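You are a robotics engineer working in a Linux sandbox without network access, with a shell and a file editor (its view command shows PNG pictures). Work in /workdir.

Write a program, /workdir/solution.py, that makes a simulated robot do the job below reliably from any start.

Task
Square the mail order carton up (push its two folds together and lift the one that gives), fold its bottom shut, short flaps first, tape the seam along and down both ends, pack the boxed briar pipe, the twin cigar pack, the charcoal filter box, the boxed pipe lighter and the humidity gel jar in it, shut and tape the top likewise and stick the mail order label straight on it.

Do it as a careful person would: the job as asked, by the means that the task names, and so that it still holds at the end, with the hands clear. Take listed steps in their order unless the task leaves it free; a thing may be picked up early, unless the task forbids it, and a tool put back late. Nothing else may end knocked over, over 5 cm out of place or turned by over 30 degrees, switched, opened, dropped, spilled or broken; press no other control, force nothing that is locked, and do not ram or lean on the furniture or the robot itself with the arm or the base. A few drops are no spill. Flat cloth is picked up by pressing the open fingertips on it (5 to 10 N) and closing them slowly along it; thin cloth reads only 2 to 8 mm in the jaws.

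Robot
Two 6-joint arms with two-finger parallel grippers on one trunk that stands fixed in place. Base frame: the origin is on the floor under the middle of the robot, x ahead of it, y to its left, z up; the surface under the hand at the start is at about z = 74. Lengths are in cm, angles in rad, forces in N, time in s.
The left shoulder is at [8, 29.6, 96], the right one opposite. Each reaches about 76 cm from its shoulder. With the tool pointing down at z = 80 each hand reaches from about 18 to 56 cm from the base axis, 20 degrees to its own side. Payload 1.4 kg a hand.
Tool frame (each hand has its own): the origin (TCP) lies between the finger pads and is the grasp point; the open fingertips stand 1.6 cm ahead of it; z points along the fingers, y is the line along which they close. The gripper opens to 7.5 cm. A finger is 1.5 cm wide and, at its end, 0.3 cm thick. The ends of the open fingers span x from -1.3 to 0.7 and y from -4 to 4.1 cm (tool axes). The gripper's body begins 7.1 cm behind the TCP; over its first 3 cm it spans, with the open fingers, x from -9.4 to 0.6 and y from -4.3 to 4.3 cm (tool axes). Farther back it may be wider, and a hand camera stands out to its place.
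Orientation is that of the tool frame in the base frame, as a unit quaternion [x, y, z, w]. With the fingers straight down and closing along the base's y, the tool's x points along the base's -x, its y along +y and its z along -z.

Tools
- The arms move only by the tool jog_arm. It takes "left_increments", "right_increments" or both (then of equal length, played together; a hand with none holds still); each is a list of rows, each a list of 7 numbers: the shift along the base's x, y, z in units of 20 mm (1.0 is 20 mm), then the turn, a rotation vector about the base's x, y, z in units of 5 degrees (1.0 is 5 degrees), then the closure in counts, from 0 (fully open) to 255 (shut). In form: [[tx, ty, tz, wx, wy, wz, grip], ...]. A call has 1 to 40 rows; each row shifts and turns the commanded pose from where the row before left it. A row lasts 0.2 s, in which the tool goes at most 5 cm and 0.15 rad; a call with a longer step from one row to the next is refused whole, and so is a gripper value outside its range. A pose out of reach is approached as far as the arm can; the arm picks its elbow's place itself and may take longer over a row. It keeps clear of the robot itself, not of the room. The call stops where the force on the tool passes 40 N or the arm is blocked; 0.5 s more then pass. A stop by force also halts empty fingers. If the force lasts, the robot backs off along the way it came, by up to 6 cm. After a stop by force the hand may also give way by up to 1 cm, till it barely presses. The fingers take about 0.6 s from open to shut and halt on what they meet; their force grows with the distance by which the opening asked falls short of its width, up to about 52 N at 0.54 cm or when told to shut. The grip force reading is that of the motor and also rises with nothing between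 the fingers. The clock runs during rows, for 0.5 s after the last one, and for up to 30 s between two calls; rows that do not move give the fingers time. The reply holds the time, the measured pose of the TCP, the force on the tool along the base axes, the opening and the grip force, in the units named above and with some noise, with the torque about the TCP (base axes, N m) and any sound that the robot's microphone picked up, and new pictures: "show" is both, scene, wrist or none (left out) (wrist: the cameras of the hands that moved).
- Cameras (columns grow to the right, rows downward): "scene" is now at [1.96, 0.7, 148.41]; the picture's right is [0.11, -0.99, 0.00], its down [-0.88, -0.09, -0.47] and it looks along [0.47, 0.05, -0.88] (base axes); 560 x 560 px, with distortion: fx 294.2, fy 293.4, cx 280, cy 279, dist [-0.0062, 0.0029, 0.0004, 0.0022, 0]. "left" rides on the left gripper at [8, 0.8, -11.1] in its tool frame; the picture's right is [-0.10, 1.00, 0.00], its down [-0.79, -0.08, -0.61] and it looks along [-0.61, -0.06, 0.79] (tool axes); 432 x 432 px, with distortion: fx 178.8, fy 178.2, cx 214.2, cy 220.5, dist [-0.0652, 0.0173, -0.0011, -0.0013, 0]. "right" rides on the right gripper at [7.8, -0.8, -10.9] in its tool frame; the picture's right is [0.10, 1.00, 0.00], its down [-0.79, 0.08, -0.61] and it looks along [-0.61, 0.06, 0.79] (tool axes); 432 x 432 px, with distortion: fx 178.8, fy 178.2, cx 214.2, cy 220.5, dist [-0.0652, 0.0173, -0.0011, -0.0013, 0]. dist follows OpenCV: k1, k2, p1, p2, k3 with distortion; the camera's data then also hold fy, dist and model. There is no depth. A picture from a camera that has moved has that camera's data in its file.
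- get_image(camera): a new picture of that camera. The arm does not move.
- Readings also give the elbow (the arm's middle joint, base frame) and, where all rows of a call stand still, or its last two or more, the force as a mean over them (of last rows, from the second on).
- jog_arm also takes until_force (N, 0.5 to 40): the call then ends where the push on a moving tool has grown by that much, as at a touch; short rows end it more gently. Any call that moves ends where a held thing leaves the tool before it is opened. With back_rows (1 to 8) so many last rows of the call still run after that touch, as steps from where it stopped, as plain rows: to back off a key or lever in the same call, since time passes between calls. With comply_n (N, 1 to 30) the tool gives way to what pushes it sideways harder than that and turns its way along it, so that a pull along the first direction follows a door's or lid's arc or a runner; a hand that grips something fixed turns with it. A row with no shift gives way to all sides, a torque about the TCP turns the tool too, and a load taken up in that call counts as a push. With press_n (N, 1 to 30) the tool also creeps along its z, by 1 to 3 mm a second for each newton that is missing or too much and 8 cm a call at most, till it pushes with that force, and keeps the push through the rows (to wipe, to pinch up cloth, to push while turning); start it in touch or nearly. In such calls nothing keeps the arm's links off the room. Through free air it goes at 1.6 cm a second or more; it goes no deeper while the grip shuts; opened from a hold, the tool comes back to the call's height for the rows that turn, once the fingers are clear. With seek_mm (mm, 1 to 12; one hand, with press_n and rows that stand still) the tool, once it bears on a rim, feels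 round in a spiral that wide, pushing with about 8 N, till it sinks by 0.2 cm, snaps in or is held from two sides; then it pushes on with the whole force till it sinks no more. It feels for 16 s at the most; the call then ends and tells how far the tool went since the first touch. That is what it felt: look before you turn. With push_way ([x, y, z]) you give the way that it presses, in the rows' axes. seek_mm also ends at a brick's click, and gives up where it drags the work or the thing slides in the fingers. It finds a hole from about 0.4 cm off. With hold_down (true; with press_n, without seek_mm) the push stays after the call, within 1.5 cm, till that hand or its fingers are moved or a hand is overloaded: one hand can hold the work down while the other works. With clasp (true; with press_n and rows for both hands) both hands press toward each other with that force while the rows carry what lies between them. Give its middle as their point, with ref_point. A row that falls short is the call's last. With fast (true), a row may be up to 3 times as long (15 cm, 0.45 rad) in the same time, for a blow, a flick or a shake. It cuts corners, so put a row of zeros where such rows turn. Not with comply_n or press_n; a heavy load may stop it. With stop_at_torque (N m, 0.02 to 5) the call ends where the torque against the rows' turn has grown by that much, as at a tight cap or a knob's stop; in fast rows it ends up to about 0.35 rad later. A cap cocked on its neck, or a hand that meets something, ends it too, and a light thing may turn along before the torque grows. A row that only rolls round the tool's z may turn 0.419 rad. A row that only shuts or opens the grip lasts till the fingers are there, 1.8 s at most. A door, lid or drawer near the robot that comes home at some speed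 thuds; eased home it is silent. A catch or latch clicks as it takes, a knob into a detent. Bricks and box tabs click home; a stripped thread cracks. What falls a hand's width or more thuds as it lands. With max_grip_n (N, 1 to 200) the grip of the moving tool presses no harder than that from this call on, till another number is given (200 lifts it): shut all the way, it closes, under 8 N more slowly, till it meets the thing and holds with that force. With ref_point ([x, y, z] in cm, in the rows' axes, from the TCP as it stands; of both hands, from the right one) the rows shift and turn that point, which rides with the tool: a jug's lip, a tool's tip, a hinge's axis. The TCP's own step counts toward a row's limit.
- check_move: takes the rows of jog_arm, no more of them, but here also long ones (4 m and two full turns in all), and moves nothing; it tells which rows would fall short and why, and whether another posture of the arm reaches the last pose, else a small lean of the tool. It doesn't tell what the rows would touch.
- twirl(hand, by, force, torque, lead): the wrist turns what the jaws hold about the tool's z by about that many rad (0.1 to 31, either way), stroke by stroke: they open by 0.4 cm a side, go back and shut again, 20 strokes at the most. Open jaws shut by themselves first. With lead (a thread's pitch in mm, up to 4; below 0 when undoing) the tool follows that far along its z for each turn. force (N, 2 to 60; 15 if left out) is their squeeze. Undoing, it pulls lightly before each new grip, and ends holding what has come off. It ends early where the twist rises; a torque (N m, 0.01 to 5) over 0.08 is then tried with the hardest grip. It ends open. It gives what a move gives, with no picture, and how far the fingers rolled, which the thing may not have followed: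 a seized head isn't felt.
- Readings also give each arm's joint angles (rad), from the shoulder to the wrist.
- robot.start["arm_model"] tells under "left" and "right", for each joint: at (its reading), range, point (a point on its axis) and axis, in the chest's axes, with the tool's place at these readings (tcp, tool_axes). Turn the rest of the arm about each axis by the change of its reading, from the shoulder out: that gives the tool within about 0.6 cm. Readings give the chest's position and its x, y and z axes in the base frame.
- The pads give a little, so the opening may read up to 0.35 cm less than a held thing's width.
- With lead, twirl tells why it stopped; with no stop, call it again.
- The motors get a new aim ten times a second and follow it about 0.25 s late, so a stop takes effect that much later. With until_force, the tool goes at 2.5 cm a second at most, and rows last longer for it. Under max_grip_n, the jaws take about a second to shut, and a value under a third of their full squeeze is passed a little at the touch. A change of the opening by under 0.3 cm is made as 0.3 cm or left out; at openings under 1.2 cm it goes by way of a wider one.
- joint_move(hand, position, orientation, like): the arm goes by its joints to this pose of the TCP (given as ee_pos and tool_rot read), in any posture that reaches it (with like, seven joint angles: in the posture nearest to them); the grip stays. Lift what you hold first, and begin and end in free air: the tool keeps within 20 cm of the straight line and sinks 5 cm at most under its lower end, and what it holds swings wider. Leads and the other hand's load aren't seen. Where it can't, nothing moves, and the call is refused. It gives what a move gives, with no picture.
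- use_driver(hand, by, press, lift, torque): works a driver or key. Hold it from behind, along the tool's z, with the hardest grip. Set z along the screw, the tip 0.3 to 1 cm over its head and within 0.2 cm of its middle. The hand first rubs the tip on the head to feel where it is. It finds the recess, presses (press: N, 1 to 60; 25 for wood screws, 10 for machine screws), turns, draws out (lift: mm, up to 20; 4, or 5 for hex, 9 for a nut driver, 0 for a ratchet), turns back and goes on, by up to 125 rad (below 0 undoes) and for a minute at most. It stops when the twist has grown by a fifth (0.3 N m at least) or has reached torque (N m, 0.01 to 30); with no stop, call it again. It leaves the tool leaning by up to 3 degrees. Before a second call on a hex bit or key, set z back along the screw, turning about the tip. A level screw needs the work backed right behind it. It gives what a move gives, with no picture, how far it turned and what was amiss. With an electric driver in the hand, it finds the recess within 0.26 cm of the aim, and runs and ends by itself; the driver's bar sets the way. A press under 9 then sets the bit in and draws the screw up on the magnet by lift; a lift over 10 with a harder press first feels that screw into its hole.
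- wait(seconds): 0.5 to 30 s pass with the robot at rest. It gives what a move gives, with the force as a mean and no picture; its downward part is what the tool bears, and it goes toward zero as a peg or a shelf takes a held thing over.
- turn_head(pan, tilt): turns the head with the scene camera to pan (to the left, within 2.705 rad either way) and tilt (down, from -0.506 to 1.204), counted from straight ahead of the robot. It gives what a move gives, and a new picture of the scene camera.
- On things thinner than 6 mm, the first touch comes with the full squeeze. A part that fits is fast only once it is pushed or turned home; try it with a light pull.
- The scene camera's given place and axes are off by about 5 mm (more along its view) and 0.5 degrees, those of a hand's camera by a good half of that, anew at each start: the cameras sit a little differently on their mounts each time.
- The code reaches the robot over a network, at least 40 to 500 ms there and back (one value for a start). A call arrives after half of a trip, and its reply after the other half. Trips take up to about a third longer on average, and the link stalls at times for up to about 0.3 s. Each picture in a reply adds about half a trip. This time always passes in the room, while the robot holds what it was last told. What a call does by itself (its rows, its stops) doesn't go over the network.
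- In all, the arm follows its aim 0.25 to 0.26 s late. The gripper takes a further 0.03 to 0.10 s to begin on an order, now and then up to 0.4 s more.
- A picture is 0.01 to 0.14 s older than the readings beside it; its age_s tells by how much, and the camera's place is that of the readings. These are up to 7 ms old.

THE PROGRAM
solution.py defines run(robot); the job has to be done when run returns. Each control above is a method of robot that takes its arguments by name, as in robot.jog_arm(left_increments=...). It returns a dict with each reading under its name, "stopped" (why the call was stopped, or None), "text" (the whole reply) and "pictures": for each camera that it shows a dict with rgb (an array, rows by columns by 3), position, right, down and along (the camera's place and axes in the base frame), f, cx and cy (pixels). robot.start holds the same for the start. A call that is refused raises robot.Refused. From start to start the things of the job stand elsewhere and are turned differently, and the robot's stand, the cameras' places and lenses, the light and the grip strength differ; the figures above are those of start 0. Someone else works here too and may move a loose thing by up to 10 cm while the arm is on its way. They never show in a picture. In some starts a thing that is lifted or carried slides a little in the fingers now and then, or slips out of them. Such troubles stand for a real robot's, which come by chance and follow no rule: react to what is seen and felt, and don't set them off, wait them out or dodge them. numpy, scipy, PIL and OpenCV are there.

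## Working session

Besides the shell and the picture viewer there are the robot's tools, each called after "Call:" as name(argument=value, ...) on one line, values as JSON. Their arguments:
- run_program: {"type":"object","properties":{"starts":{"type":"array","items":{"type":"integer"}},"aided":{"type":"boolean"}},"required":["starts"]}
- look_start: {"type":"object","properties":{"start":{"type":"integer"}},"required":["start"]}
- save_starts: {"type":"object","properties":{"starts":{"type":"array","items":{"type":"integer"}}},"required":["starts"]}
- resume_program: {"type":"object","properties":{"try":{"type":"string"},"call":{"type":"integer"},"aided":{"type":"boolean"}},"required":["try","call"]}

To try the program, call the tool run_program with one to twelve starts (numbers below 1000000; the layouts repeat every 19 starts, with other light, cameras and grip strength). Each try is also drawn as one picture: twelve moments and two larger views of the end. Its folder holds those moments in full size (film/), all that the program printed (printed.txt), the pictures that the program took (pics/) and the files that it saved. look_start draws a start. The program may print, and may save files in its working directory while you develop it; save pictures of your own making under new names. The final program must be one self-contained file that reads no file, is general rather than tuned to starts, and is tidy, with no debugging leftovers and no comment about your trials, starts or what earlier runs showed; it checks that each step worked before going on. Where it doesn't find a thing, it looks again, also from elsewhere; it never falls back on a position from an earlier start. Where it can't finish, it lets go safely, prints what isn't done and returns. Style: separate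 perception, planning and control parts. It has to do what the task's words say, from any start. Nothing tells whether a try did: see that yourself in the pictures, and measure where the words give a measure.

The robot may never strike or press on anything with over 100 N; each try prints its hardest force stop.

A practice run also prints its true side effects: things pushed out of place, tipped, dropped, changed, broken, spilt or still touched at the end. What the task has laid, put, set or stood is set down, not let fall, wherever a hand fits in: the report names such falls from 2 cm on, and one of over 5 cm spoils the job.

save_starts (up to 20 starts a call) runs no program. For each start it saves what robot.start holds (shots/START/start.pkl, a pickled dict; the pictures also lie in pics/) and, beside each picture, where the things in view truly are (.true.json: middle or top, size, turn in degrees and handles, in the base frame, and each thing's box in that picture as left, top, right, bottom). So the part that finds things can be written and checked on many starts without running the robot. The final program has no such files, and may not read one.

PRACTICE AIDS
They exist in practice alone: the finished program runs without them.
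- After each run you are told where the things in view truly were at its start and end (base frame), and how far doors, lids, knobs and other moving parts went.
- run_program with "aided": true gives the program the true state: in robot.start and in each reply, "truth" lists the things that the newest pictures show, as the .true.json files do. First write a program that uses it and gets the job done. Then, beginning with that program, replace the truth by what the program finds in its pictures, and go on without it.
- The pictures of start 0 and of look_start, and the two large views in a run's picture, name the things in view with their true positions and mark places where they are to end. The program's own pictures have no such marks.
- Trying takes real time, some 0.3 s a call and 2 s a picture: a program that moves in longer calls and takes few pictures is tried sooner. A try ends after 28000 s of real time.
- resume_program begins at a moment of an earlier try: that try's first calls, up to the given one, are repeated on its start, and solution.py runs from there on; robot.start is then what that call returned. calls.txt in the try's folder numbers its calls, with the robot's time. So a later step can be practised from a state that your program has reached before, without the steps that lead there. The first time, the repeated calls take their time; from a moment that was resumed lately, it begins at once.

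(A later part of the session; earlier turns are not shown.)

View /workdir/v/a.png

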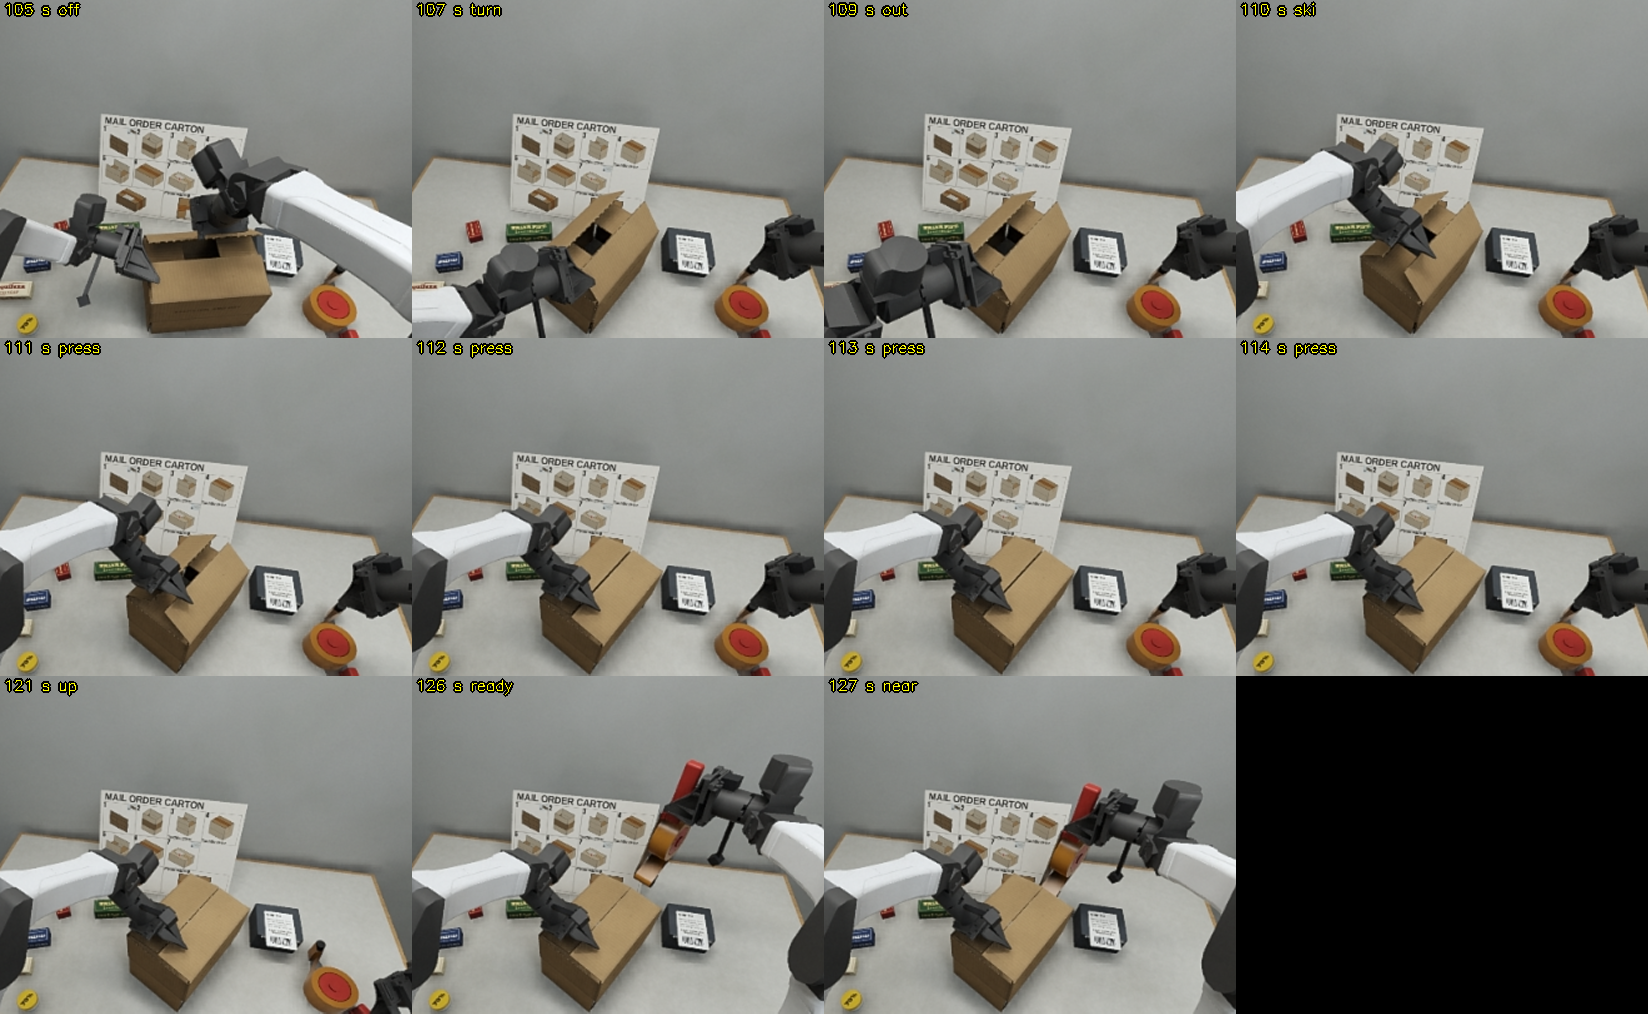

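```bash
cd /workdir; cat dv.py; cat tp.py; cat solution.py
```

```text
"""dev control layer: aims with force feed-forward"""
import numpy as np, pickle, os, glob, builtins, copy
from kin import *
np.set_printoptions(precision=1,suppress=True,linewidth=170)
Z=np.array([0,0,1.]); X=np.array([1.,0,0]); Y=np.array([0,1.,0]); TIP=np.array([0,0,1.6]); O3=np.zeros(3)
def rotvec(R): return Rot.from_matrix(R).as_rotvec()
def sind(a): return np.sin(np.radians(a))
def cosd(a): return np.cos(np.radians(a))
def frame(z,x):
    z=unit(z); x=unit(np.asarray(x,float)-z*(z@x)); return np.c_[x,np.cross(z,x),z]
_out=open('out.txt','w') if '/runs/' in os.getcwd() else None
DRY=_out is None
def print(*a,**k):
    if not DRY: builtins.print(*a,file=_out,flush=True)
    elif a and str(a[0]).startswith(('!!','>>')): builtins.print(*a)
class Aim:
    """tool point ref (tool frame) at p, orientation R, pushing on the world with F there"""
    def __init__(s,p,R,F=O3,g=None,ref=TIP,M=O3): s.p=np.array(p,float); s.R=R; s.F=np.array(F,float); s.g=g; s.ref=np.array(ref,float); s.M=np.array(M,float)
    def but(s,**k):
        a=copy.copy(s)
        for n,v in k.items(): setattr(a,n,np.array(v,float) if n in('p','F','ref','M') else v)
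        return a
    def by(s,d): return s.but(p=s.p+d)
    def at(s,ref):
        d=s.R@(np.asarray(ref)-s.ref); return s.but(p=s.p+d,ref=ref,M=s.M-np.cross(d/100,s.F))
    def mix(s,o,k):
        s=s.at(o.ref); return Aim(s.p+(o.p-s.p)*k,rv(rotvec(o.R@s.R.T)*k)@s.R,s.F+(o.F-s.F)*k,o.g if k>0 else s.g,o.ref,s.M+(o.M-s.M)*k)
    @property
    def tcp(s): return s.p-s.R@s.ref
class Bot:
    def __init__(s,robot,resume=None):
        s.r=robot; s.mem={}; s.load={h:None for h in SIDE}
        if resume:
            L=pickle.load(open(glob.glob(f'/workdir/runs/{resume[0]:03d}_*')[0]+'/log.pkl','rb'))[:resume[1]+1]
            for d in L[:-1]: d.pop('pictures',None)
            s.log=L; s.last=s.rep=L[-1]; s.__dict__.update(copy.deepcopy(L[-1]['state'])); return
        s.last=robot.start; s.log=[]; s.T={}
        s.cmd={h:[s.pos(h),s.rot(h)] for h in SIDE}; s.grip={h:0 for h in SIDE}
        s.aim={h:Aim(s.pos(h),s.rot(h),ref=O3) for h in SIDE}
        s.note(s.last,'start')
    def pos(s,h): return np.array(s.last[h+'_ee_pos'],float)
    def rot(s,h): return Rot.from_quat(s.last[h+'_tool_rot']).as_matrix()
    def tip(s,h,ref=TIP): return s.pos(h)+s.rot(h)@ref
    def q(s,h): return q6(s.last[h+'_joint angles'])
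    def state(s): return copy.deepcopy(dict(cmd=s.cmd,grip=s.grip,aim=s.aim,load=s.load,mem=s.mem,T=s.T))
    def note(s,rep,tag):
        if 'left_ee_pos' in rep: s.last=rep
        for t in rep.get('truth',[]): s.T[t['name'].replace('mail order ','').replace('carton ','')]=t
        d={k:v for k,v in s.last.items() if k not in("pictures","truth")}; d.update(rep); d["tag"]=tag; d['state']=s.state(); d['cmd']=d['state']['cmd']
        s.log.append(d); s.rep=rep; return rep
    def save(s):
        if not DRY: pickle.dump(s.log,open('log.pkl','wb'))
    def push(s,h):
        """force that the hand exerts at its ref point, from the joints' give"""
        q=s.q(h); qc=ik(h,*s.cmd[h])
        if qc is None: return O3
        tau=(q-qc)*KP; c=s.tip(h,s.aim[h].ref)
        if s.load[h]: tau=tau-torques(h,q,[(s.tip(h,s.load[h][1]),-s.load[h][0]*Z)])
        J=np.array([torques(h,q,[(c,e)]) for e in np.eye(3)]).T; W=1/np.array([.6,.8,.8,.15,.12,.1])
        return -np.linalg.lstsq(J*W[:,None],tau*W,rcond=None)[0]
    def show(s,h,tag=''):
        a=s.aim[h]; p=s.tip(h,a.ref)
        print(f"#{len(s.log)-1} {tag:8s} t={s.last['clock']:.0f} {h[0]}",p,'err',p-a.p,'r',np.degrees(rotvec(s.rot(h)@a.R.T)).round(),'push',s.push(h).round(),'w',s.last[h+'_grip_width'],(s.last['stopped'] or '')[:50])
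    def command(s,h,a):
        q=ik(h,a.tcp,a.R)
        if q is None: return a.tcp,a.R
        loads=[(a.p,-a.F)]
        if s.load[h]: loads.append((a.tcp+a.R@s.load[h][1],-s.load[h][0]*Z))
        A=fk(h,q,True)[3]
        return fk(h,q-(torques(h,q,loads)-A@a.M)/KP)
    def move(s,left=None,right=None,v=15,w=35,tag='',hold=0,quiet=False,obs=None,**kw):
        """each hand: an Aim or a list of Aims (way points, passed together); v cm/s, w deg/s"""
        ways={h:(a if isinstance(a,list) else [a]) for h,a in(('left',left),('right',right)) if a is not None}
        n=max(map(len,ways.values())); rows={h:[] for h in ways}; cur=dict(s.aim); g=dict(s.grip)
        for k in range(n):
            nxt={h:wy[min(k,len(wy)-1)] for h,wy in ways.items()}; m=1
            for h,a in nxt.items():
                c0,c1=s.command(h,cur[h]),s.command(h,a)
                m=max(m,np.linalg.norm(cur[h].at(a.ref).p-a.p)/(v*.2),np.degrees(np.linalg.norm(rotvec(a.R@cur[h].R.T)))/(w*.2),np.linalg.norm(c1[0]-c0[0])/min(4,v*.2),np.linalg.norm(rotvec(c1[1]@c0[1].T))/.12)
            m=int(np.ceil(m-1e-6))
            for h,a in nxt.items():
                if a.g is not None: g[h]=a.g
                rows[h]+=[cur[h].mix(a,(j+1)/m).but(g=g[h]) for j in range(m)]; cur[h]=a
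        for h in rows: rows[h]+=[rows[h][-1]]*hold
        cmds={h:[s.command(h,a) for a in r] for h,r in rows.items()}
        for h,c in cmds.items():
            m=[min(margin(h,*x),margin(h,a.tcp,a.R)) for x,a in zip(c,rows[h])]; k=int(np.argmin(m))
            if m[k]<0.06:
                q=ik(h,*c[k]); print('!! margin',tag,h,k,len(c),round(m[k],2),c[k][0],None if q is None else list(map(float,q.round(2))))
        N=len(next(iter(rows.values())))
        if DRY:
            import hand; worst=(9,)
            for k in sorted({*range(0,N,3),N-1}):
                A=[rows[h][k] if h in rows else s.aim[h].but(g=s.grip[h]) for h in SIDE]
                worst=min(worst,(*hand.nearest(*[hand.H(h,a,7.5*(1-a.g/255)) for h,a in zip(SIDE,A)]),k))
            for h in rows:
                if obs:
                    w=min((*hand.nearest(hand.H(h,a,7.5*(1-a.g/255)),obs),k) for k,a in list(enumerate(rows[h]))[::2])
                    if w[0]<1.5: print('!! obs',tag,h,round(w[0],1),w[1:],N)
            if worst[0]<2.5: print('!! arms',tag,round(worst[0],1),worst[1:],N)
        for k in range(0,N,40):
            a={}
            for h in rows:
                p,R=s.cmd[h]; out=[]
                for (p1,R1),am in zip(cmds[h][k:k+40],rows[h][k:k+40]):
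                    out.append([float(x) for x in(*((p1-p)/2),*(np.degrees(rotvec(R1@R.T))/5),am.g)]); p,R=p1,R1
                    if DRY and (np.linalg.norm(out[-1][:3])>2.5 or np.linalg.norm(out[-1][3:6])>1.71): print('!! long row',tag,h,np.array(out[-1]))
                s.cmd[h]=[p,R]; s.aim[h]=am.but(g=None); s.grip[h]=am.g; a[h+'_increments']=out
            kk=dict(kw)
            if k+40<N: kk.pop('show',None)
            rep=s.r.jog_arm(**a,**kk)
            far=[l for l in rep['text'].split('\n') if 'out of reach' in l]
            if far and not rep['stopped']: rep['stopped']=far[0]
            if rep['stopped']:
                print('STOP',tag,rep['stopped'][:150]); s.last=rep
                for h in rows: s.cmd[h]=[s.pos(h),s.rot(h)]; s.aim[h]=Aim(s.pos(h),s.rot(h),ref=O3).at(s.aim[h].ref)
            s.note(rep,tag)
            if rep['stopped']: break
        if not quiet:
            for h in rows: s.show(h,tag)
        return rep
    def pic(s,cam,tag=''): return s.note(s.r.get_image(camera=cam),tag)
    def wait(s,t): return s.note(s.r.wait(seconds=t),'wait')
    def angles(s):
        tr=s.rep.get('truth',[])
        if not tr: return
        T={t['name']:t for t in tr}
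        print('   A',' '.join(f"{''.join(w[0] for w in t['name'].split()[3:])}={t['now']:.0f}" for t in sorted(tr,key=lambda t:t['name'].split()[::-1]) if 'now' in t and (abs(t['now'])>1.5) and 'back wall' not in t['name']),
              [(t['centre'],t['yaw'],t['tilt']) for t in tr if t['name']=='mail order carton'],[(t['top'],t['yaw']) for t in tr if t['name'].endswith('inside')])
def main(f,resume=None):
    def run(robot):
        b=Bot(robot,resume); robot_bot.append(b)
        try: f(b)
        except Exception:
            import traceback; builtins.print(traceback.format_exc()[-700:])
        b.save()
    return run
robot_bot=[]
def clasp(h,c,psi,P=0,gap=0,yaw=0,beta=40,g=None):
    F=Rz(yaw); n=F@(-SIDE[h]*Y); f=F@(cosd(psi)*X-sind(psi)*Z)
    return Aim(np.array(c)-(12.7+gap)*n,frame(cosd(beta)*n+sind(beta)*f,sind(beta)*n-cosd(beta)*f),P*n,g,ref=(.6,0,1.6))
def both(c,psi,P=0,gap=0,yaw=0,**k): return [clasp(h,c,psi,P,gap,yaw,**k) for h in SIDE]
def pairs(L): return [list(x) for x in zip(*L)]
def pinch(p,tilt,yaw=0,g=None,skew=0):
    F=Rz(yaw); return Aim(p,frame(F@(sind(tilt)*X-cosd(tilt)*Z),F@-Y)@Ry(skew),g=g,ref=(0,0,-1))
def fork(h,p,F=O3,tilt=40,yaw=0,psi=85,g=0): return Aim(p,clasp(h,O3,psi,yaw=yaw,beta=90-tilt).R@Rz(180),F,g,ref=(-.5,0,1.6))
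def nip(h,p,tilt=0,yaw=0,g=None,skew=-30,F=O3,ref=(0,0,-1)):
    G=Rz(yaw); return Aim(p,frame(G@(sind(tilt)*X-cosd(tilt)*Z),G@(SIDE[h]*Y))@Ry(skew),F,g,ref)
def box(b):
    t=b.T['carton']; i=b.T['inside']; yaw=i['yaw']+90
    return np.array(i['top'])+.6*Z,yaw,Rz(yaw)@-Y,Rz(yaw)@X
def arc(H,n,al,r): return H+r*(sind(al)*n+cosd(al)*Z)
def nor(n,al): return cosd(al)*n-sind(al)*Z
def jmix(h,a,c,n=4):
    """way points from a to c, straight in the joints"""
    q0,q1=ik(h,a.tcp,a.R),ik(h,c.tcp,c.R)
    return [Aim(*fk(h,q0+(q1-q0)*k/n),g=c.g,ref=O3) for k in range(1,n)]+[c]
ROLLER=np.array([14.15,-5.1,0]); GCOM=np.array([2.7,.2,0])
def gunR(t,phi,lean=0):
    T=Rz(t)@X; Xg=-(cosd(phi)*T+sind(phi)*Z); Yg=-sind(phi)*T+cosd(phi)*Z
    return rv(T*np.radians(lean))@np.c_[Xg,Yg,np.cross(Xg,Yg)]
class Grip:
    def __init__(s,flip,tau,hx=-6,hz=-.6): s.R=Ry(-tau)@DOWN@Rz(180*flip); s.p=np.array([hx,-1.7,hz])
    def tool(s,p): return s.R.T@(p-s.p)
    def lying(s,c,yaw,g=None,up=0,back=0):
        G=Rz(yaw); return Aim(np.array([*c[:2],76.9+up])+G@s.p-back*(G@s.R)[:,2],G@s.R,g=g,ref=O3)
    def roller(s,c,t,phi,F=O3,lean=0): return Aim(c,gunR(t,phi,lean)@s.R,F,ref=s.tool(ROLLER))
    @property
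    def load(s): return (4.,s.tool(GCOM))
def gun(b):
    t=b.T['red tape gun']; print('   gun',t['centre'],t['yaw'],t['tilt'],t.get('handles'),[k for k in b.T if 'tape' in k and 'gun' not in k]); return np.array(t['centre']),t['yaw']
def gunpose(b):
    """true roller place and frame, from middle, handle and tilt"""
    from scipy.optimize import least_squares
    t=b.T['red tape gun']; c=np.array(t['centre']); d=np.array(t['handles'][0])-c; G0=b.rot('right')@b.mem['grip'].R.T
    def res(x):
        G=rv(x)@G0; return np.r_[G@[-9.4,-1.8,0]-d,(np.degrees(np.arccos(G[2,2]))-t['tilt'])*.15,x*1.0]
    x=least_squares(res,O3).x; G=rv(x)@G0; return c+G@ROLLER,G,np.degrees(x)
def tapes(b): return {k:{n:v for n,v in t.items() if n not in('name','box')} for k,t in b.T.items() if 'tape' in k and 'gun' not in k}
class Bx:
    """upright carton: C = middle of the upper rim"""
    def __init__(s,C,yaw): s.C=np.array(C,float); s.yaw=yaw; s.u=Rz(yaw)@-Y; s.v=Rz(yaw)@X
    def P(s,u,v,z=0): return s.C+u*s.u+v*s.v+z*Z
    def D(s,u,v,z=0): return u*s.u+v*s.v+z*Z
    def near(s,al,g=None,D=0,out=0,skew=-73,r=6.3,m=1):
        a=nip('left',arc(s.P(-11.2-out,-8.5),s.v,al,r),-al,s.yaw,g,skew=skew,ref=O3)
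        return a.but(F=-D*Z,M=-m*D*.01*(8.5-r*sind(al))*s.u)
    def far(s,al,g=None,D=0,out=0,beta=25,r=6.5,m=1):
        return Aim(arc(s.P(11.2+out,8.5),-s.v,al,r),clasp('right',O3,90-al,yaw=s.yaw,beta=beta).R,-D*Z,g,ref=O3,M=m*D*.01*(8.5-r*sind(al))*s.u)
    def bridge(s,h,ut,v,z,F=0,tilt=53,slew=0,g=255):
        n=-s.u if h=='right' else s.u; n=Rz(slew)@n
        return Aim(s.P(ut,v,z),frame(sind(tilt)*n-cosd(tilt)*Z,-Z),-F*Z,g,ref=(.6,0,1.6)).at((5.2,0,-4.5)).but(M=O3)
    def obs(s,**k):
        import hand; return hand.carton(s.C,s.yaw,**k)
def ramp(B,al,u,F,tilt,s_=None,g=255,d=0):
    """finger's outer face draws the far flap toward the robot; s_ = how far up the finger the flap's edge lies"""
    R=frame(sind(tilt)*B.v-cosd(tilt)*Z,B.u); n=-cosd(tilt+15)*B.v-sind(tilt+15)*Z
    sg=np.sign(R[:,1]@n)
    return Aim(arc(B.P(u,8.5),-B.v,al,8.5)-d*n,R,F*n,g,ref=(-.3,sg*(.3+.27*s_),1.6-s_))
def seen(b,B):
    if DRY: return B
    C,yaw,_,_=box(b); return Bx(C,yaw)
def ski(B,u,v,z,F=0,lean=20,slew=0,tilt=42,g=255):
    n=Rz(slew)@-B.v; R=frame(sind(tilt)*n-cosd(tilt)*Z,Z); R=rv(-n*np.radians(lean))@R
    return Aim(B.P(u,v,z),R,-F*Z,g,ref=(-4.9,0,-1.9))
def back(B,u,v,z,F=0,tilt=38,lean=-22): return Aim(B.P(u,v,z),ski(B,0,0,0,lean=lean,tilt=tilt).R,-F*Z,255,ref=(0,0,1.6))
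def gunhulls(c,G):
    import hand; a=np.radians(np.arange(0,360,45))
    out={'handle':hand.boxpts((-15.3,-3.6),(-3.3,-.1),(-1.3,1.3)),'roll':np.array([[3.2+5.4*np.cos(t),1+5.4*np.sin(t),z] for t in a for z in(-2.9,2.9)]),'head':hand.boxpts((8,15.3),(-6.3,-2),(-2.9,2.9))}
    return {k:c+(p-ROLLER)@G.T for k,p in out.items()}
from dv import *; import hand
class Tp:
    def __init__(s,b,C=(39.2,-8.6,92.9),yaw=4):
        s.b=b; s.C=np.array(C); s.u=Rz(yaw)@-Y; s.v=Rz(yaw)@X; s.t=90+yaw; s.G=b.mem['grip']=Grip(1,10,hx=-6); s.off=np.array([1.25,0,.2]); s.lean=-5
    def A(s,x,dz,ph,Fu=0,Fz=0,dv=0): return s.G.roller(s.C+x*s.u+dz*Z+s.off+dv*s.v,s.t,ph,-Fu*s.u-Fz*Z,lean=s.lean)
    def go(s,W,tag,v=4,**k):
        b=s.b; b.move(right=W,v=v,tag=tag,show='scene',quiet=True,**k); c,G,x=gunpose(b); d=c-s.C; F=b.push('right'); i=b.T['inside']; e=np.array(i['top'])-s.C
        print(len(b.log)-1,tag,'roller',np.array([d@s.u,d@s.v,d[2]]),'push',np.array([F@s.u,F@s.v,F[2]]),'rot',x.round(),'box',np.array([e@s.u,e@s.v,e[2]+.8]),i['yaw'],[b.T[k+' bottom flap']['now'] for k in('front','back')],b.rep.get('heard'),b.rep['stopped'])
    def look(s):
        b=s.b; a=b.aim['right']
        b.move(right=[s.A(-17,5,50),s.A(0,10,70),s.A(25,6,100)],v=12,tag='aside',show='scene',quiet=True); print(b.rep.get('heard'))
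        h=Aim(s.C-24*s.u+3*s.v+1*Z,Rz(-80)@Ry(-30)@DOWN,ref=O3); b.move(jmix('left',b.aim['left'],h.by(6*Z))+[h],tag='look',quiet=True,show='wrist')
def fetch(b,c,gy,c2,gy2):
    N=Grip(0,30); Fl=Grip(1,10,hx=-6)
    b.move(right=jmix('right',b.aim['right'],N.lying(c,gy,0,up=10)),tag='over',quiet=True)
    b.move(right=N.lying(c,gy),v=8,quiet=True); b.move(right=N.lying(c,gy,255),hold=5,tag='shut'); b.load['right']=N.load
    b.move(right=[N.lying(c,gy,up=1.5),N.lying(c2,gy2,up=1.5),N.lying(c2,gy2)],v=6,quiet=True); b.load['right']=None
    b.move(right=N.lying(c2,gy2),quiet=True); b.move(right=N.lying(c2,gy2,0),hold=3,quiet=True)
    a=N.lying(c2,gy2,up=9); b.move(right=a,tag='up',show='scene',quiet=True)
    if not DRY: c2,gy2=gun(b)
    b.move(right=jmix('right',a,Fl.lying(c2,gy2,0,up=9),6),quiet=True)
    b.move(right=Fl.lying(c2,gy2),v=8,quiet=True); b.move(right=Fl.lying(c2,gy2,255),hold=5,tag='shut'); b.load['right']=Fl.load
    b.move(right=Fl.lying(c2,gy2,up=12),v=8,quiet=True)
import sys; sys.path.insert(0,'/workdir')
from tp import *
def f(b):
    B=Bx((38.2,-11.8,92.7),8)
    N=lambda *a,**k:B.near(*a,skew=-70,**k)
    W=lambda *a,**k:ramp(B,*a,**k)
    b.move(right=[W(60,5,2,30,1.5),W(40,5,0,30,1.5,d=2)],v=8,tag='off',show='scene'); b.angles()
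    b.move(right=jmix('right',b.aim['right'],Aim((36,-40,98),Rz(30)@Ry(-45)@DOWN,ref=O3)),tag='aside',quiet=True)
    way=[N(42),N(42).by(1.2*Z)]; B=Bx((42,-9,92.7),52)
    b.move(way+[N(42).by(1.2*Z),N(42)],v=8,tag='turn',show='scene'); b.angles()
    b.move(N(40,150),hold=3,quiet=True); b.move([N(40,out=5),N(40,out=5).by(8*Z)],tag='out',show='scene'); b.angles()
    B=seen(b,B); K=B.obs(left=85,right=85,near=38,far=48)
    S=lambda z,F=0,v=0:ski(B,-6.5,v,z,F,lean=-20)
    b.move([*jmix('left',b.aim['left'],S(11,v=-.5)),S(8,v=-.5)],tag='ski',show='scene',obs=K); b.angles()
    for z,F in((5,6),(3,13),(1,20),(.3,24)):
        b.move(S(z,F,-.5*z/6),v=5,tag='press',show='scene'); b.angles()
    fetch(b,np.array([32,-47.]),2,np.array([31,-49.]),28)
    T=Tp(b,B.C+.2*Z,B.yaw); T.off=O3
    b.move(right=jmix('right',b.aim['right'],T.A(20,-2,90),6),tag='ready',show='both')
    if not DRY: T.go(T.A(17,-5,90),'near')
run=main(f,(45,104))
```

```bash
cd /workdir; cat kin.py; cat kv.py; cat hand.py; cat dry.py; cat pr.sh; cat mont.py; cat cam.py; cat lay.py
```

```text
import numpy as np
from scipy.spatial.transform import Rotation as Rot
SIDE={'left':1.0,'right':-1.0}
Q_LO=np.array([-2.583,-1.536,0.035,-1.536,0.035,-2.059])
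Q_HI=np.array([3.019,2.059,3.054,1.536,3.107,2.059])
def rv(v): return Rot.from_rotvec(np.asarray(v,float)).as_matrix()
def Rx(d): return rv([np.radians(d),0,0])
def Ry(d): return rv([0,np.radians(d),0])
def Rz(d): return rv([0,0,np.radians(d)])
def unit(v): v=np.asarray(v,float); return v/np.linalg.norm(v)
DOWN=np.diag([-1.,1.,-1.])
def geom(hand):
    s=SIDE[hand]
    P=np.array([[6,30*s,91.9],[8,30*s,96],[8,30*s,122.4],[2,30*s,146.9],[2,30*s,154.3],[2,30*s,154.3]],float)
    A=np.array([[0,0,-s],[0,1,0],[0,1,0],[0,1,0],[-s,0,0],[0,1,0]],float)
    t=np.array([6.4,30*s-16.63*s,154.3]); T=np.array([[1,0,0],[0,0,-s],[0,s,0]],float)
    return P,A,t,T
def fk(hand,q,points=False):
    P,A,t,T=geom(hand); R=np.eye(3); o=np.zeros(3); pts=[]; axes=[]
    for p,a,qi in zip(P,A,q):
        pts.append(R@p+o); axes.append(R@a)
        r=rv(a*qi); o=o+R@(p-r@p); R=R@r
    if points: return R@t+o,R@T,np.array(pts),np.array(axes)
    return R@t+o,R@T
def q6(q7): return np.array([q7[0],q7[1],q7[3],q7[4],q7[5],q7[6]])
def ik(hand,p,R):
    """joint angles of the elbow-up posture, or None"""
    s=SIDE[hand]; p=np.asarray(p,float)
    W=p-4.4*R[:,0]-16.63*R[:,2]
    d=W-np.array([6,30*s,96]); az=np.arctan2(d[1],d[0])
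    Ra=rv([0,0,-az])@R; z=Ra[:,2]
    q5=np.arccos(np.clip(-s*z[1],-1,1))
    pitch=np.arctan2(z[0],z[2])%(2*np.pi)
    if pitch>1.6*np.pi: pitch-=2*np.pi
    r=np.hypot(d[0],d[1])-2-7.4*np.sin(pitch); h=d[2]-7.4*np.cos(pitch)
    L1,L2,off=26.4,np.hypot(6,24.5),np.arctan2(6,24.5)
    D=np.hypot(r,h); c=(D*D-L1*L1-L2*L2)/(2*L1*L2)
    if abs(c)>1: return None
    e=np.arccos(c); q2=np.arctan2(r,h)-np.arctan2(L2*np.sin(e),L1+L2*np.cos(e)); q3=e+off
    q=np.array([-s*az,q2,q3,pitch-q2-q3,q5,0.])
    _,R0=fk(hand,q); M=R0.T@R
    q[5]=-s*np.arctan2(M[1,0],M[0,0])
    return q
def margin(hand,p,R):
    q=ik(hand,p,R)
    if q is None: return -1.0
    m=np.minimum(q-Q_LO,Q_HI-q); m[2]=min(m[2],q[2]-0.30)
    return float(m.min())
KP=np.array([80,80,80,10,10,10.])
def torques(hand,q,loads):
    _,_,P,A=fk(hand,q,True)
    return sum(np.einsum('ij,ij->i',A,np.cross((np.asarray(c)-P)/100,F)) for c,F in loads)
def ff(hand,p,R,loads,kp=KP):
    """command that rests at p,R under loads [(point, force on the tool)]"""
    q=ik(hand,p,R)
    if q is None: return p,R
    return fk(hand,q-torques(hand,q,loads)/kp)
if __name__=='__main__':
    import pickle
    np.set_printoptions(precision=3,suppress=True)
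    for i in [0,3,6]:
        s=pickle.load(open(f'shots/{i}/start.pkl','rb'))
        for h in SIDE:
            q=q6(s[h+'_joint angles']); p,R=fk(h,q)
            print(p-s[h+'_ee_pos'],Rot.from_matrix(R.T@Rot.from_quat(s[h+'_tool_rot']).as_matrix()).as_rotvec(),ik(h,p,R)-q)
    rng=np.random.default_rng(0); bad=0
    for k in range(500):
        for h in SIDE:
            q=rng.uniform([-1,0,.5,-1.4,.2,-2],[1,1.2,2.2,1.4,2.9,2]); p,R=fk(h,q); qq=ik(h,p,R)
            bad+= qq is None or np.abs(qq-q).max()>1e-4
    print(bad)
"""vectorised reach margin"""
import numpy as np
from kin import *
def ikv(hand,p,R):
    s=SIDE[hand]; x,z=R[...,:,0],R[...,:,2]
    d=p-4.4*x-16.63*z-np.array([6,30*s,96]); az=np.arctan2(d[...,1],d[...,0]); c,sn=np.cos(az),np.sin(az)
    loc=lambda a:(c*a[...,0]+sn*a[...,1],-sn*a[...,0]+c*a[...,1],a[...,2]+0*c)
    zx,zy,zz=loc(z); xx,xy,xz=loc(x); yx,yy,yz=loc(R[...,:,1])
    q5=np.arccos(np.clip(-s*zy,-1,1)); pitch=np.arctan2(zx,zz)%(2*np.pi); pitch=np.where(pitch>1.6*np.pi,pitch-2*np.pi,pitch)
    r=np.hypot(d[...,0],d[...,1])-2-7.4*np.sin(pitch); h=d[...,2]-7.4*np.cos(pitch)
    L1,L2,off=26.4,np.hypot(6,24.5),np.arctan2(6,24.5); cc=(r*r+h*h-L1*L1-L2*L2)/(2*L1*L2); e=np.arccos(np.clip(cc,-1,1))
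    q2=np.arctan2(r,h)-np.arctan2(L2*np.sin(e),L1+L2*np.cos(e)); q3=e+off
    ax,azz=np.cos(pitch),-np.sin(pitch)
    q6=s*np.arctan2(ax*yx+azz*yz,ax*xx+azz*xz)
    q=np.stack([-s*az,q2,q3,pitch-q2-q3,q5,q6],-1)
    m=np.minimum(q-Q_LO,Q_HI-q); m[...,2]=np.minimum(m[...,2],q3-.3)
    return q,np.where(np.abs(cc)>1,-1,m.min(-1))
if __name__=='__main__':
    rng=np.random.default_rng(0)
    for h in SIDE:
        q=rng.uniform([-1,0,.5,-1.4,.2,-2],[1,1.2,2.2,1.4,2.9,2]); p,R=fk(h,q); print(np.abs(ikv(h,p,R)[0]-q).max())
"""box model of the arm, for clearance checks"""
import numpy as np
from kin import *
def boxpts(x,y,z): return np.array([[a,b,c] for a in x for b in y for c in z],float)
def hulls(h,p,R,w):
    """convex pieces (point sets, base frame) of hand h; w = opening"""
    s=SIDE[h]; out={}
    for sg in(1,-1):
        f=np.array([[.65,0,1.6],[-.9,0,1.6],[.65,.3,1.6],[-.9,.3,1.6],[.65,0,-5.5],[.65,2.2,-5.5],[-9.4,0,-5.5],[-9.4,2.2,-5.5],[-6,0,-3.8],[-6,1.7,-3.8]])
        f[:,1]=sg*(f[:,1]+w/2); out['f%+d'%sg]=f
        out['r%+d'%sg]=boxpts((-9.4,.6),(sg*w/2,sg*(w/2+2.2)),(-5.5,-7.1))
    out['body']=boxpts((-9.4,.6),(-4.3,4.3),(-7.1,-9.))
    a=np.radians(np.arange(0,360,45)); out['cyl']=np.array([[-4.4+3*np.cos(t),3*np.sin(t),z] for t in a for z in(-9,-19.8)])
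    out['cam']=boxpts((6.5,9.8),(.8*s-1.6,.8*s+1.6),(-10.6,-13.6))
    out['stalk']=boxpts((-1.5,7),(-.6,.6),(-11.4,-12.8))
    out={k:p+v@R.T for k,v in out.items()}
    q=ik(h,p,R)
    if q is not None:
        _,_,P,A=fk(h,q,True)
        def cyl(c,ax,r,l0,l1):
            e=unit(np.cross(ax,[.3,.5,.8])); f=np.cross(ax,e); return np.array([c+l*ax+r*(np.cos(t)*e+np.sin(t)*f) for t in a for l in(l0,l1)])
        d=unit(P[4]-P[3])
        out['yaw']=cyl(P[4],A[4],3.2,*sorted((-s*3.0,s*9.0)))
        out['pitch']=cyl(P[3],A[3],3.3,-3.5,3.5)
        out['fore']=cyl(P[2],unit(P[3]-P[2]),3.6,0,25); out['upper']=cyl(P[1],unit(P[2]-P[1]),4.2,0,29)
    return out
from scipy.optimize import nnls
def dist(A,B):
    ca,cb=A.mean(0),B.mean(0)
    lb=np.linalg.norm(ca-cb)-np.linalg.norm(A-ca,axis=1).max()-np.linalg.norm(B-cb,axis=1).max()
    if lb>4: return lb
    D=(A[:,None]-B[None]).reshape(-1,3); l,_=nnls(np.vstack([D.T,np.full(len(D),100.)]),np.array([0,0,0,100.]),maxiter=2000)
    return np.linalg.norm(D.T@l)/l.sum()
def nearest(H,G,skip=()):
    return min((dist(a,b),k,l) for k,a in H.items() if k not in skip for l,b in G.items())
def plate(H,a,wa,n,al,L=8.5):
    """flap hinged at H (middle), along a, half width wa, bent al toward n"""
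    d=np.sin(np.radians(al))*n+np.cos(np.radians(al))*np.array([0,0,1.])
    return np.array([H+s*wa*a+r*d for s in(-1,1) for r in(0,L)])
def carton(C,yaw,near=0,far=0,left=0,right=0,base=74):
    u=Rz(yaw)@[0,-1,0]; v=Rz(yaw)@[1,0,0]; C=np.array(C,float); h=C[2]-base
    out={'near':plate(C-8.5*v,u,12.5,v,near),'far':plate(C+8.5*v,u,12.5,-v,far),'left':plate(C-12.5*u,v,7.9,u,left),'right':plate(C+12.5*u,v,7.9,-u,right)}
    out.update({'wn':plate(C-8.5*v,u,12.5,v,180,h),'wf':plate(C+8.5*v,u,12.5,v,180,h),'wl':plate(C-12.5*u,v,8.5,u,180,h),'wr':plate(C+12.5*u,v,8.5,u,180,h)})
    return out
def H(h,a,w=0): return hulls(h,a.tcp,a.R,w)
"""dry run of solution.py on a robot that is always where it is aimed: prints reach problems"""
import sys,pickle,numpy as np
sys.path.insert(0,'/workdir')
import dv
from kin import *
class Fake:
    class Refused(Exception): pass
    def __init__(s,start): s.start=start; s.t=0
    def rep(s,**k):
        b=dv.robot_bot[-1]; d=dict(b.last); d['stopped']=None; d['text']=''; d['pictures']={}; d['truth']=list(b.T.values())
        for h in SIDE:
            p,R=b.aim[h].tcp,b.aim[h].R; d[h+'_ee_pos']=list(p); d[h+'_tool_rot']=list(Rot.from_matrix(R).as_quat()); q=ik(h,p,R)
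            if q is not None: d[h+'_joint angles']=[q[0],q[1],0,*q[2:]]
        s.t+=max(len(k.get(h+'_increments',[])) for h in SIDE)*.2+.8+k.get('seconds',0)
        return d
    jog_arm=get_image=wait=turn_head=rep
import solution
F=Fake(pickle.load(open(f'/workdir/shots/{sys.argv[1] if len(sys.argv)>1 else 9}/start.pkl','rb')))
import lay; F.start['truth']=list(lay.things(int(sys.argv[1]) if len(sys.argv)>1 else 9).values())
solution.run(F); print('dry ok, time',round(F.t))
#!/bin/bash
d=$(ls -d /workdir/runs/* | sort -V | tail -1); cat $d/out.txt | cut -c1-${1:-220}
#!/usr/bin/env python3
"""mont.py RUN [cam] [cols] [scale] [crop x0,y0,x1,y1|-] [sel a:b|i,j,k] -> v/a.png"""
import sys,glob,pickle,cv2,numpy as np
def rundir(r):
    if r=='last': return sorted(glob.glob('/workdir/runs/*'),key=lambda p:(int(p.split('/')[-1].split('_')[0])))[-1]
    return glob.glob(f'/workdir/runs/{int(r):03d}_*')[0]
def pics(r,cam=None):
    L=pickle.load(open(rundir(r)+'/log.pkl','rb')); out=[]
    for i,d in enumerate(L):
        for c,p in (d.get('pictures') or {}).items():
            if cam in(None,'all') or c==cam or (cam=='wrist' and c!='scene'): out.append((i,c,d,p))
    return out
def grid(ims,cols,name='a'):
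    h=max(i.shape[0] for i in ims); w=max(i.shape[1] for i in ims); cols=min(cols,len(ims))
    W=np.zeros((h*((len(ims)+cols-1)//cols),w*cols,3),np.uint8)
    for k,i in enumerate(ims): W[h*(k//cols):h*(k//cols)+i.shape[0],w*(k%cols):w*(k%cols)+i.shape[1]]=i
    cv2.imwrite(f'/workdir/v/{name}.png',W[:,:,::-1]); print(W.shape)
def label(im,t):
    im=np.ascontiguousarray(im); cv2.putText(im,t,(3,14),0,0.5,(0,0,0),3); cv2.putText(im,t,(3,14),0,0.5,(255,255,0),1); return im
if __name__=='__main__':
    a=sys.argv[1:]+[None]*7
    P=pics(a[0],a[1]); cols=int(a[2] or 4); sc=float(a[3] or 1)
    if a[5] and a[5]!='-':
        P=eval(f'P[{a[5]}]') if ':' in a[5] else [P[int(k)] for k in a[5].split(',')]
    ims=[]
    for i,c,d,p in P:
        im=p['rgb']
        if a[4] and a[4]!='-' and (c=='scene' or a[1]!='all'):
            x0,y0,x1,y1=map(int,a[4].split(',')); im=im[y0:y1,x0:x1]
        im=cv2.resize(im,None,fx=sc,fy=sc,interpolation=cv2.INTER_CUBIC if sc>1 else cv2.INTER_AREA)
        ims.append(label(im,f"{i} {c[0]} {d['tag']}"))
    grid(ims,cols,a[6] or 'a')
import numpy as np, cv2
from kin import *
class Cam:
    def __init__(s,p):
        s.rgb=p['rgb']; s.t=np.array(p['position'],float)
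        M=np.array([p['right'],p['down'],p['along']],float).T; u,_,v=np.linalg.svd(M); s.R=u@v
        s.K=np.array([[p['f'],0,p['cx']],[0,p.get('fy',p['f']),p['cy']],[0,0,1.]]); s.d=np.array(p.get('dist',np.zeros(5)),float)
    def proj(s,P):
        P=np.asarray(P,float); X=(P.reshape(-1,3)-s.t)@s.R; x,y=X[:,0]/X[:,2],X[:,1]/X[:,2]; r=x*x+y*y; k1,k2,p1,p2,k3=s.d
        g=1+k1*r+k2*r*r+k3*r**3
        u=x*g+2*p1*x*y+p2*(r+2*x*x); v=y*g+p1*(r+2*y*y)+2*p2*x*y
        return np.c_[u*s.K[0,0]+s.K[0,2],v*s.K[1,1]+s.K[1,2]].reshape(P.shape[:-1]+(2,))
    def ray(s,uv):
        uv=np.asarray(uv,float); n=cv2.undistortPointsIter(uv.reshape(-1,1,2),s.K,s.d,None,None,(3,20,1e-6)).reshape(-1,2)
        return (np.c_[n,np.ones(len(n))]@s.R.T).reshape(uv.shape[:-1]+(3,))
    def onz(s,uv,z):
        d=s.ray(uv); return s.t+d*((z-s.t[2])/d[...,2:3])
    def ortho(s,z,x0,x1,y0,y1,res=0.1):
        xs=np.arange(x1,x0,-res); ys=np.arange(y1,y0,-res); X,Y=np.meshgrid(xs,ys,indexing='ij')
        uv=s.proj(np.stack([X,Y,np.full_like(X,z)],-1)).astype(np.float32)
        return cv2.remap(s.rgb,uv[...,0],uv[...,1],cv2.INTER_CUBIC)
def rect(c,size,yaw,z=None):
    R=Rz(yaw); c=np.array(c,float); 
    if z is not None: c[2]=z
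    return np.array([c+R@[a*size[0]/2,b*size[1]/2,0] for a,b in((-1,-1),(1,-1),(1,1),(-1,1))])
def draw(im,uv,sc=1,col=(255,0,255),closed=True):
    cv2.polylines(im,[np.round(((np.asarray(uv)+.5)*sc-.5)*8).astype(np.int32)],closed,col,1,cv2.LINE_AA,3)
import json,glob,cv2,numpy as np
from cam import rect
from kin import *
def things(i):
    T={}
    for f in sorted(glob.glob(f'/workdir/shots/{i}/pics/*.true.json')):
        for t in json.load(open(f))['things']: T[t['name']]=t
    return T
if __name__=='__main__':
  S=2.6; ims=[]
  def px(P): P=np.asarray(P); return np.c_[(58-P[...,1])*S,(92-P[...,0])*S].astype(np.int32)
  for i in range(19):
    T=things(i); im=np.full((int(88*S),int(130*S),3),245,np.uint8)
    for g in range(20,90,10): cv2.line(im,tuple(px([[g,58]])[0]),tuple(px([[g,-72]])[0]),(215,215,215))
    for g in range(-70,60,10): cv2.line(im,tuple(px([[4,g]])[0]),tuple(px([[92,g]])[0]),(215,215,215) if g else (150,150,150))
    for y in(30,-30): cv2.circle(im,tuple(px([[6,y]])[0]),12,(0,0,0),2)
    col={'pipe':(0,140,0),'cigar':(120,170,200),'filter':(200,60,0),'lighter':(0,0,220),'jar':(0,200,230),'label':(90,90,90),'gun':(0,0,150),'feeder':(0,0,0),'leaflet':(200,0,200)}
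    for n,t in T.items():
        if n=='mail order carton':
            c=np.array(t['centre'])+Rz(t['yaw'])@[8.5,0,0]; cv2.fillPoly(im,[px(rect(c,[42,27],t['yaw']))],(110,160,200))
        elif 'mail order carton' not in n:
            k=n.split()[-1]; k={'pack':'cigar','box':'filter'}.get(k,k); cv2.polylines(im,[px(rect(t['centre'],t['size'],t['yaw']))],True,col[k],2)
    cv2.putText(im,str(i),(4,18),0,.6,(0,0,0),2); cv2.rectangle(im,(0,0),im.shape[1::-1],(0,0,0)); ims.append(im)
  ims.append(ims[0]*0)
  cv2.imwrite('v/a.png',np.vstack([np.hstack(ims[k:k+5]) for k in range(0,20,5)]))
```

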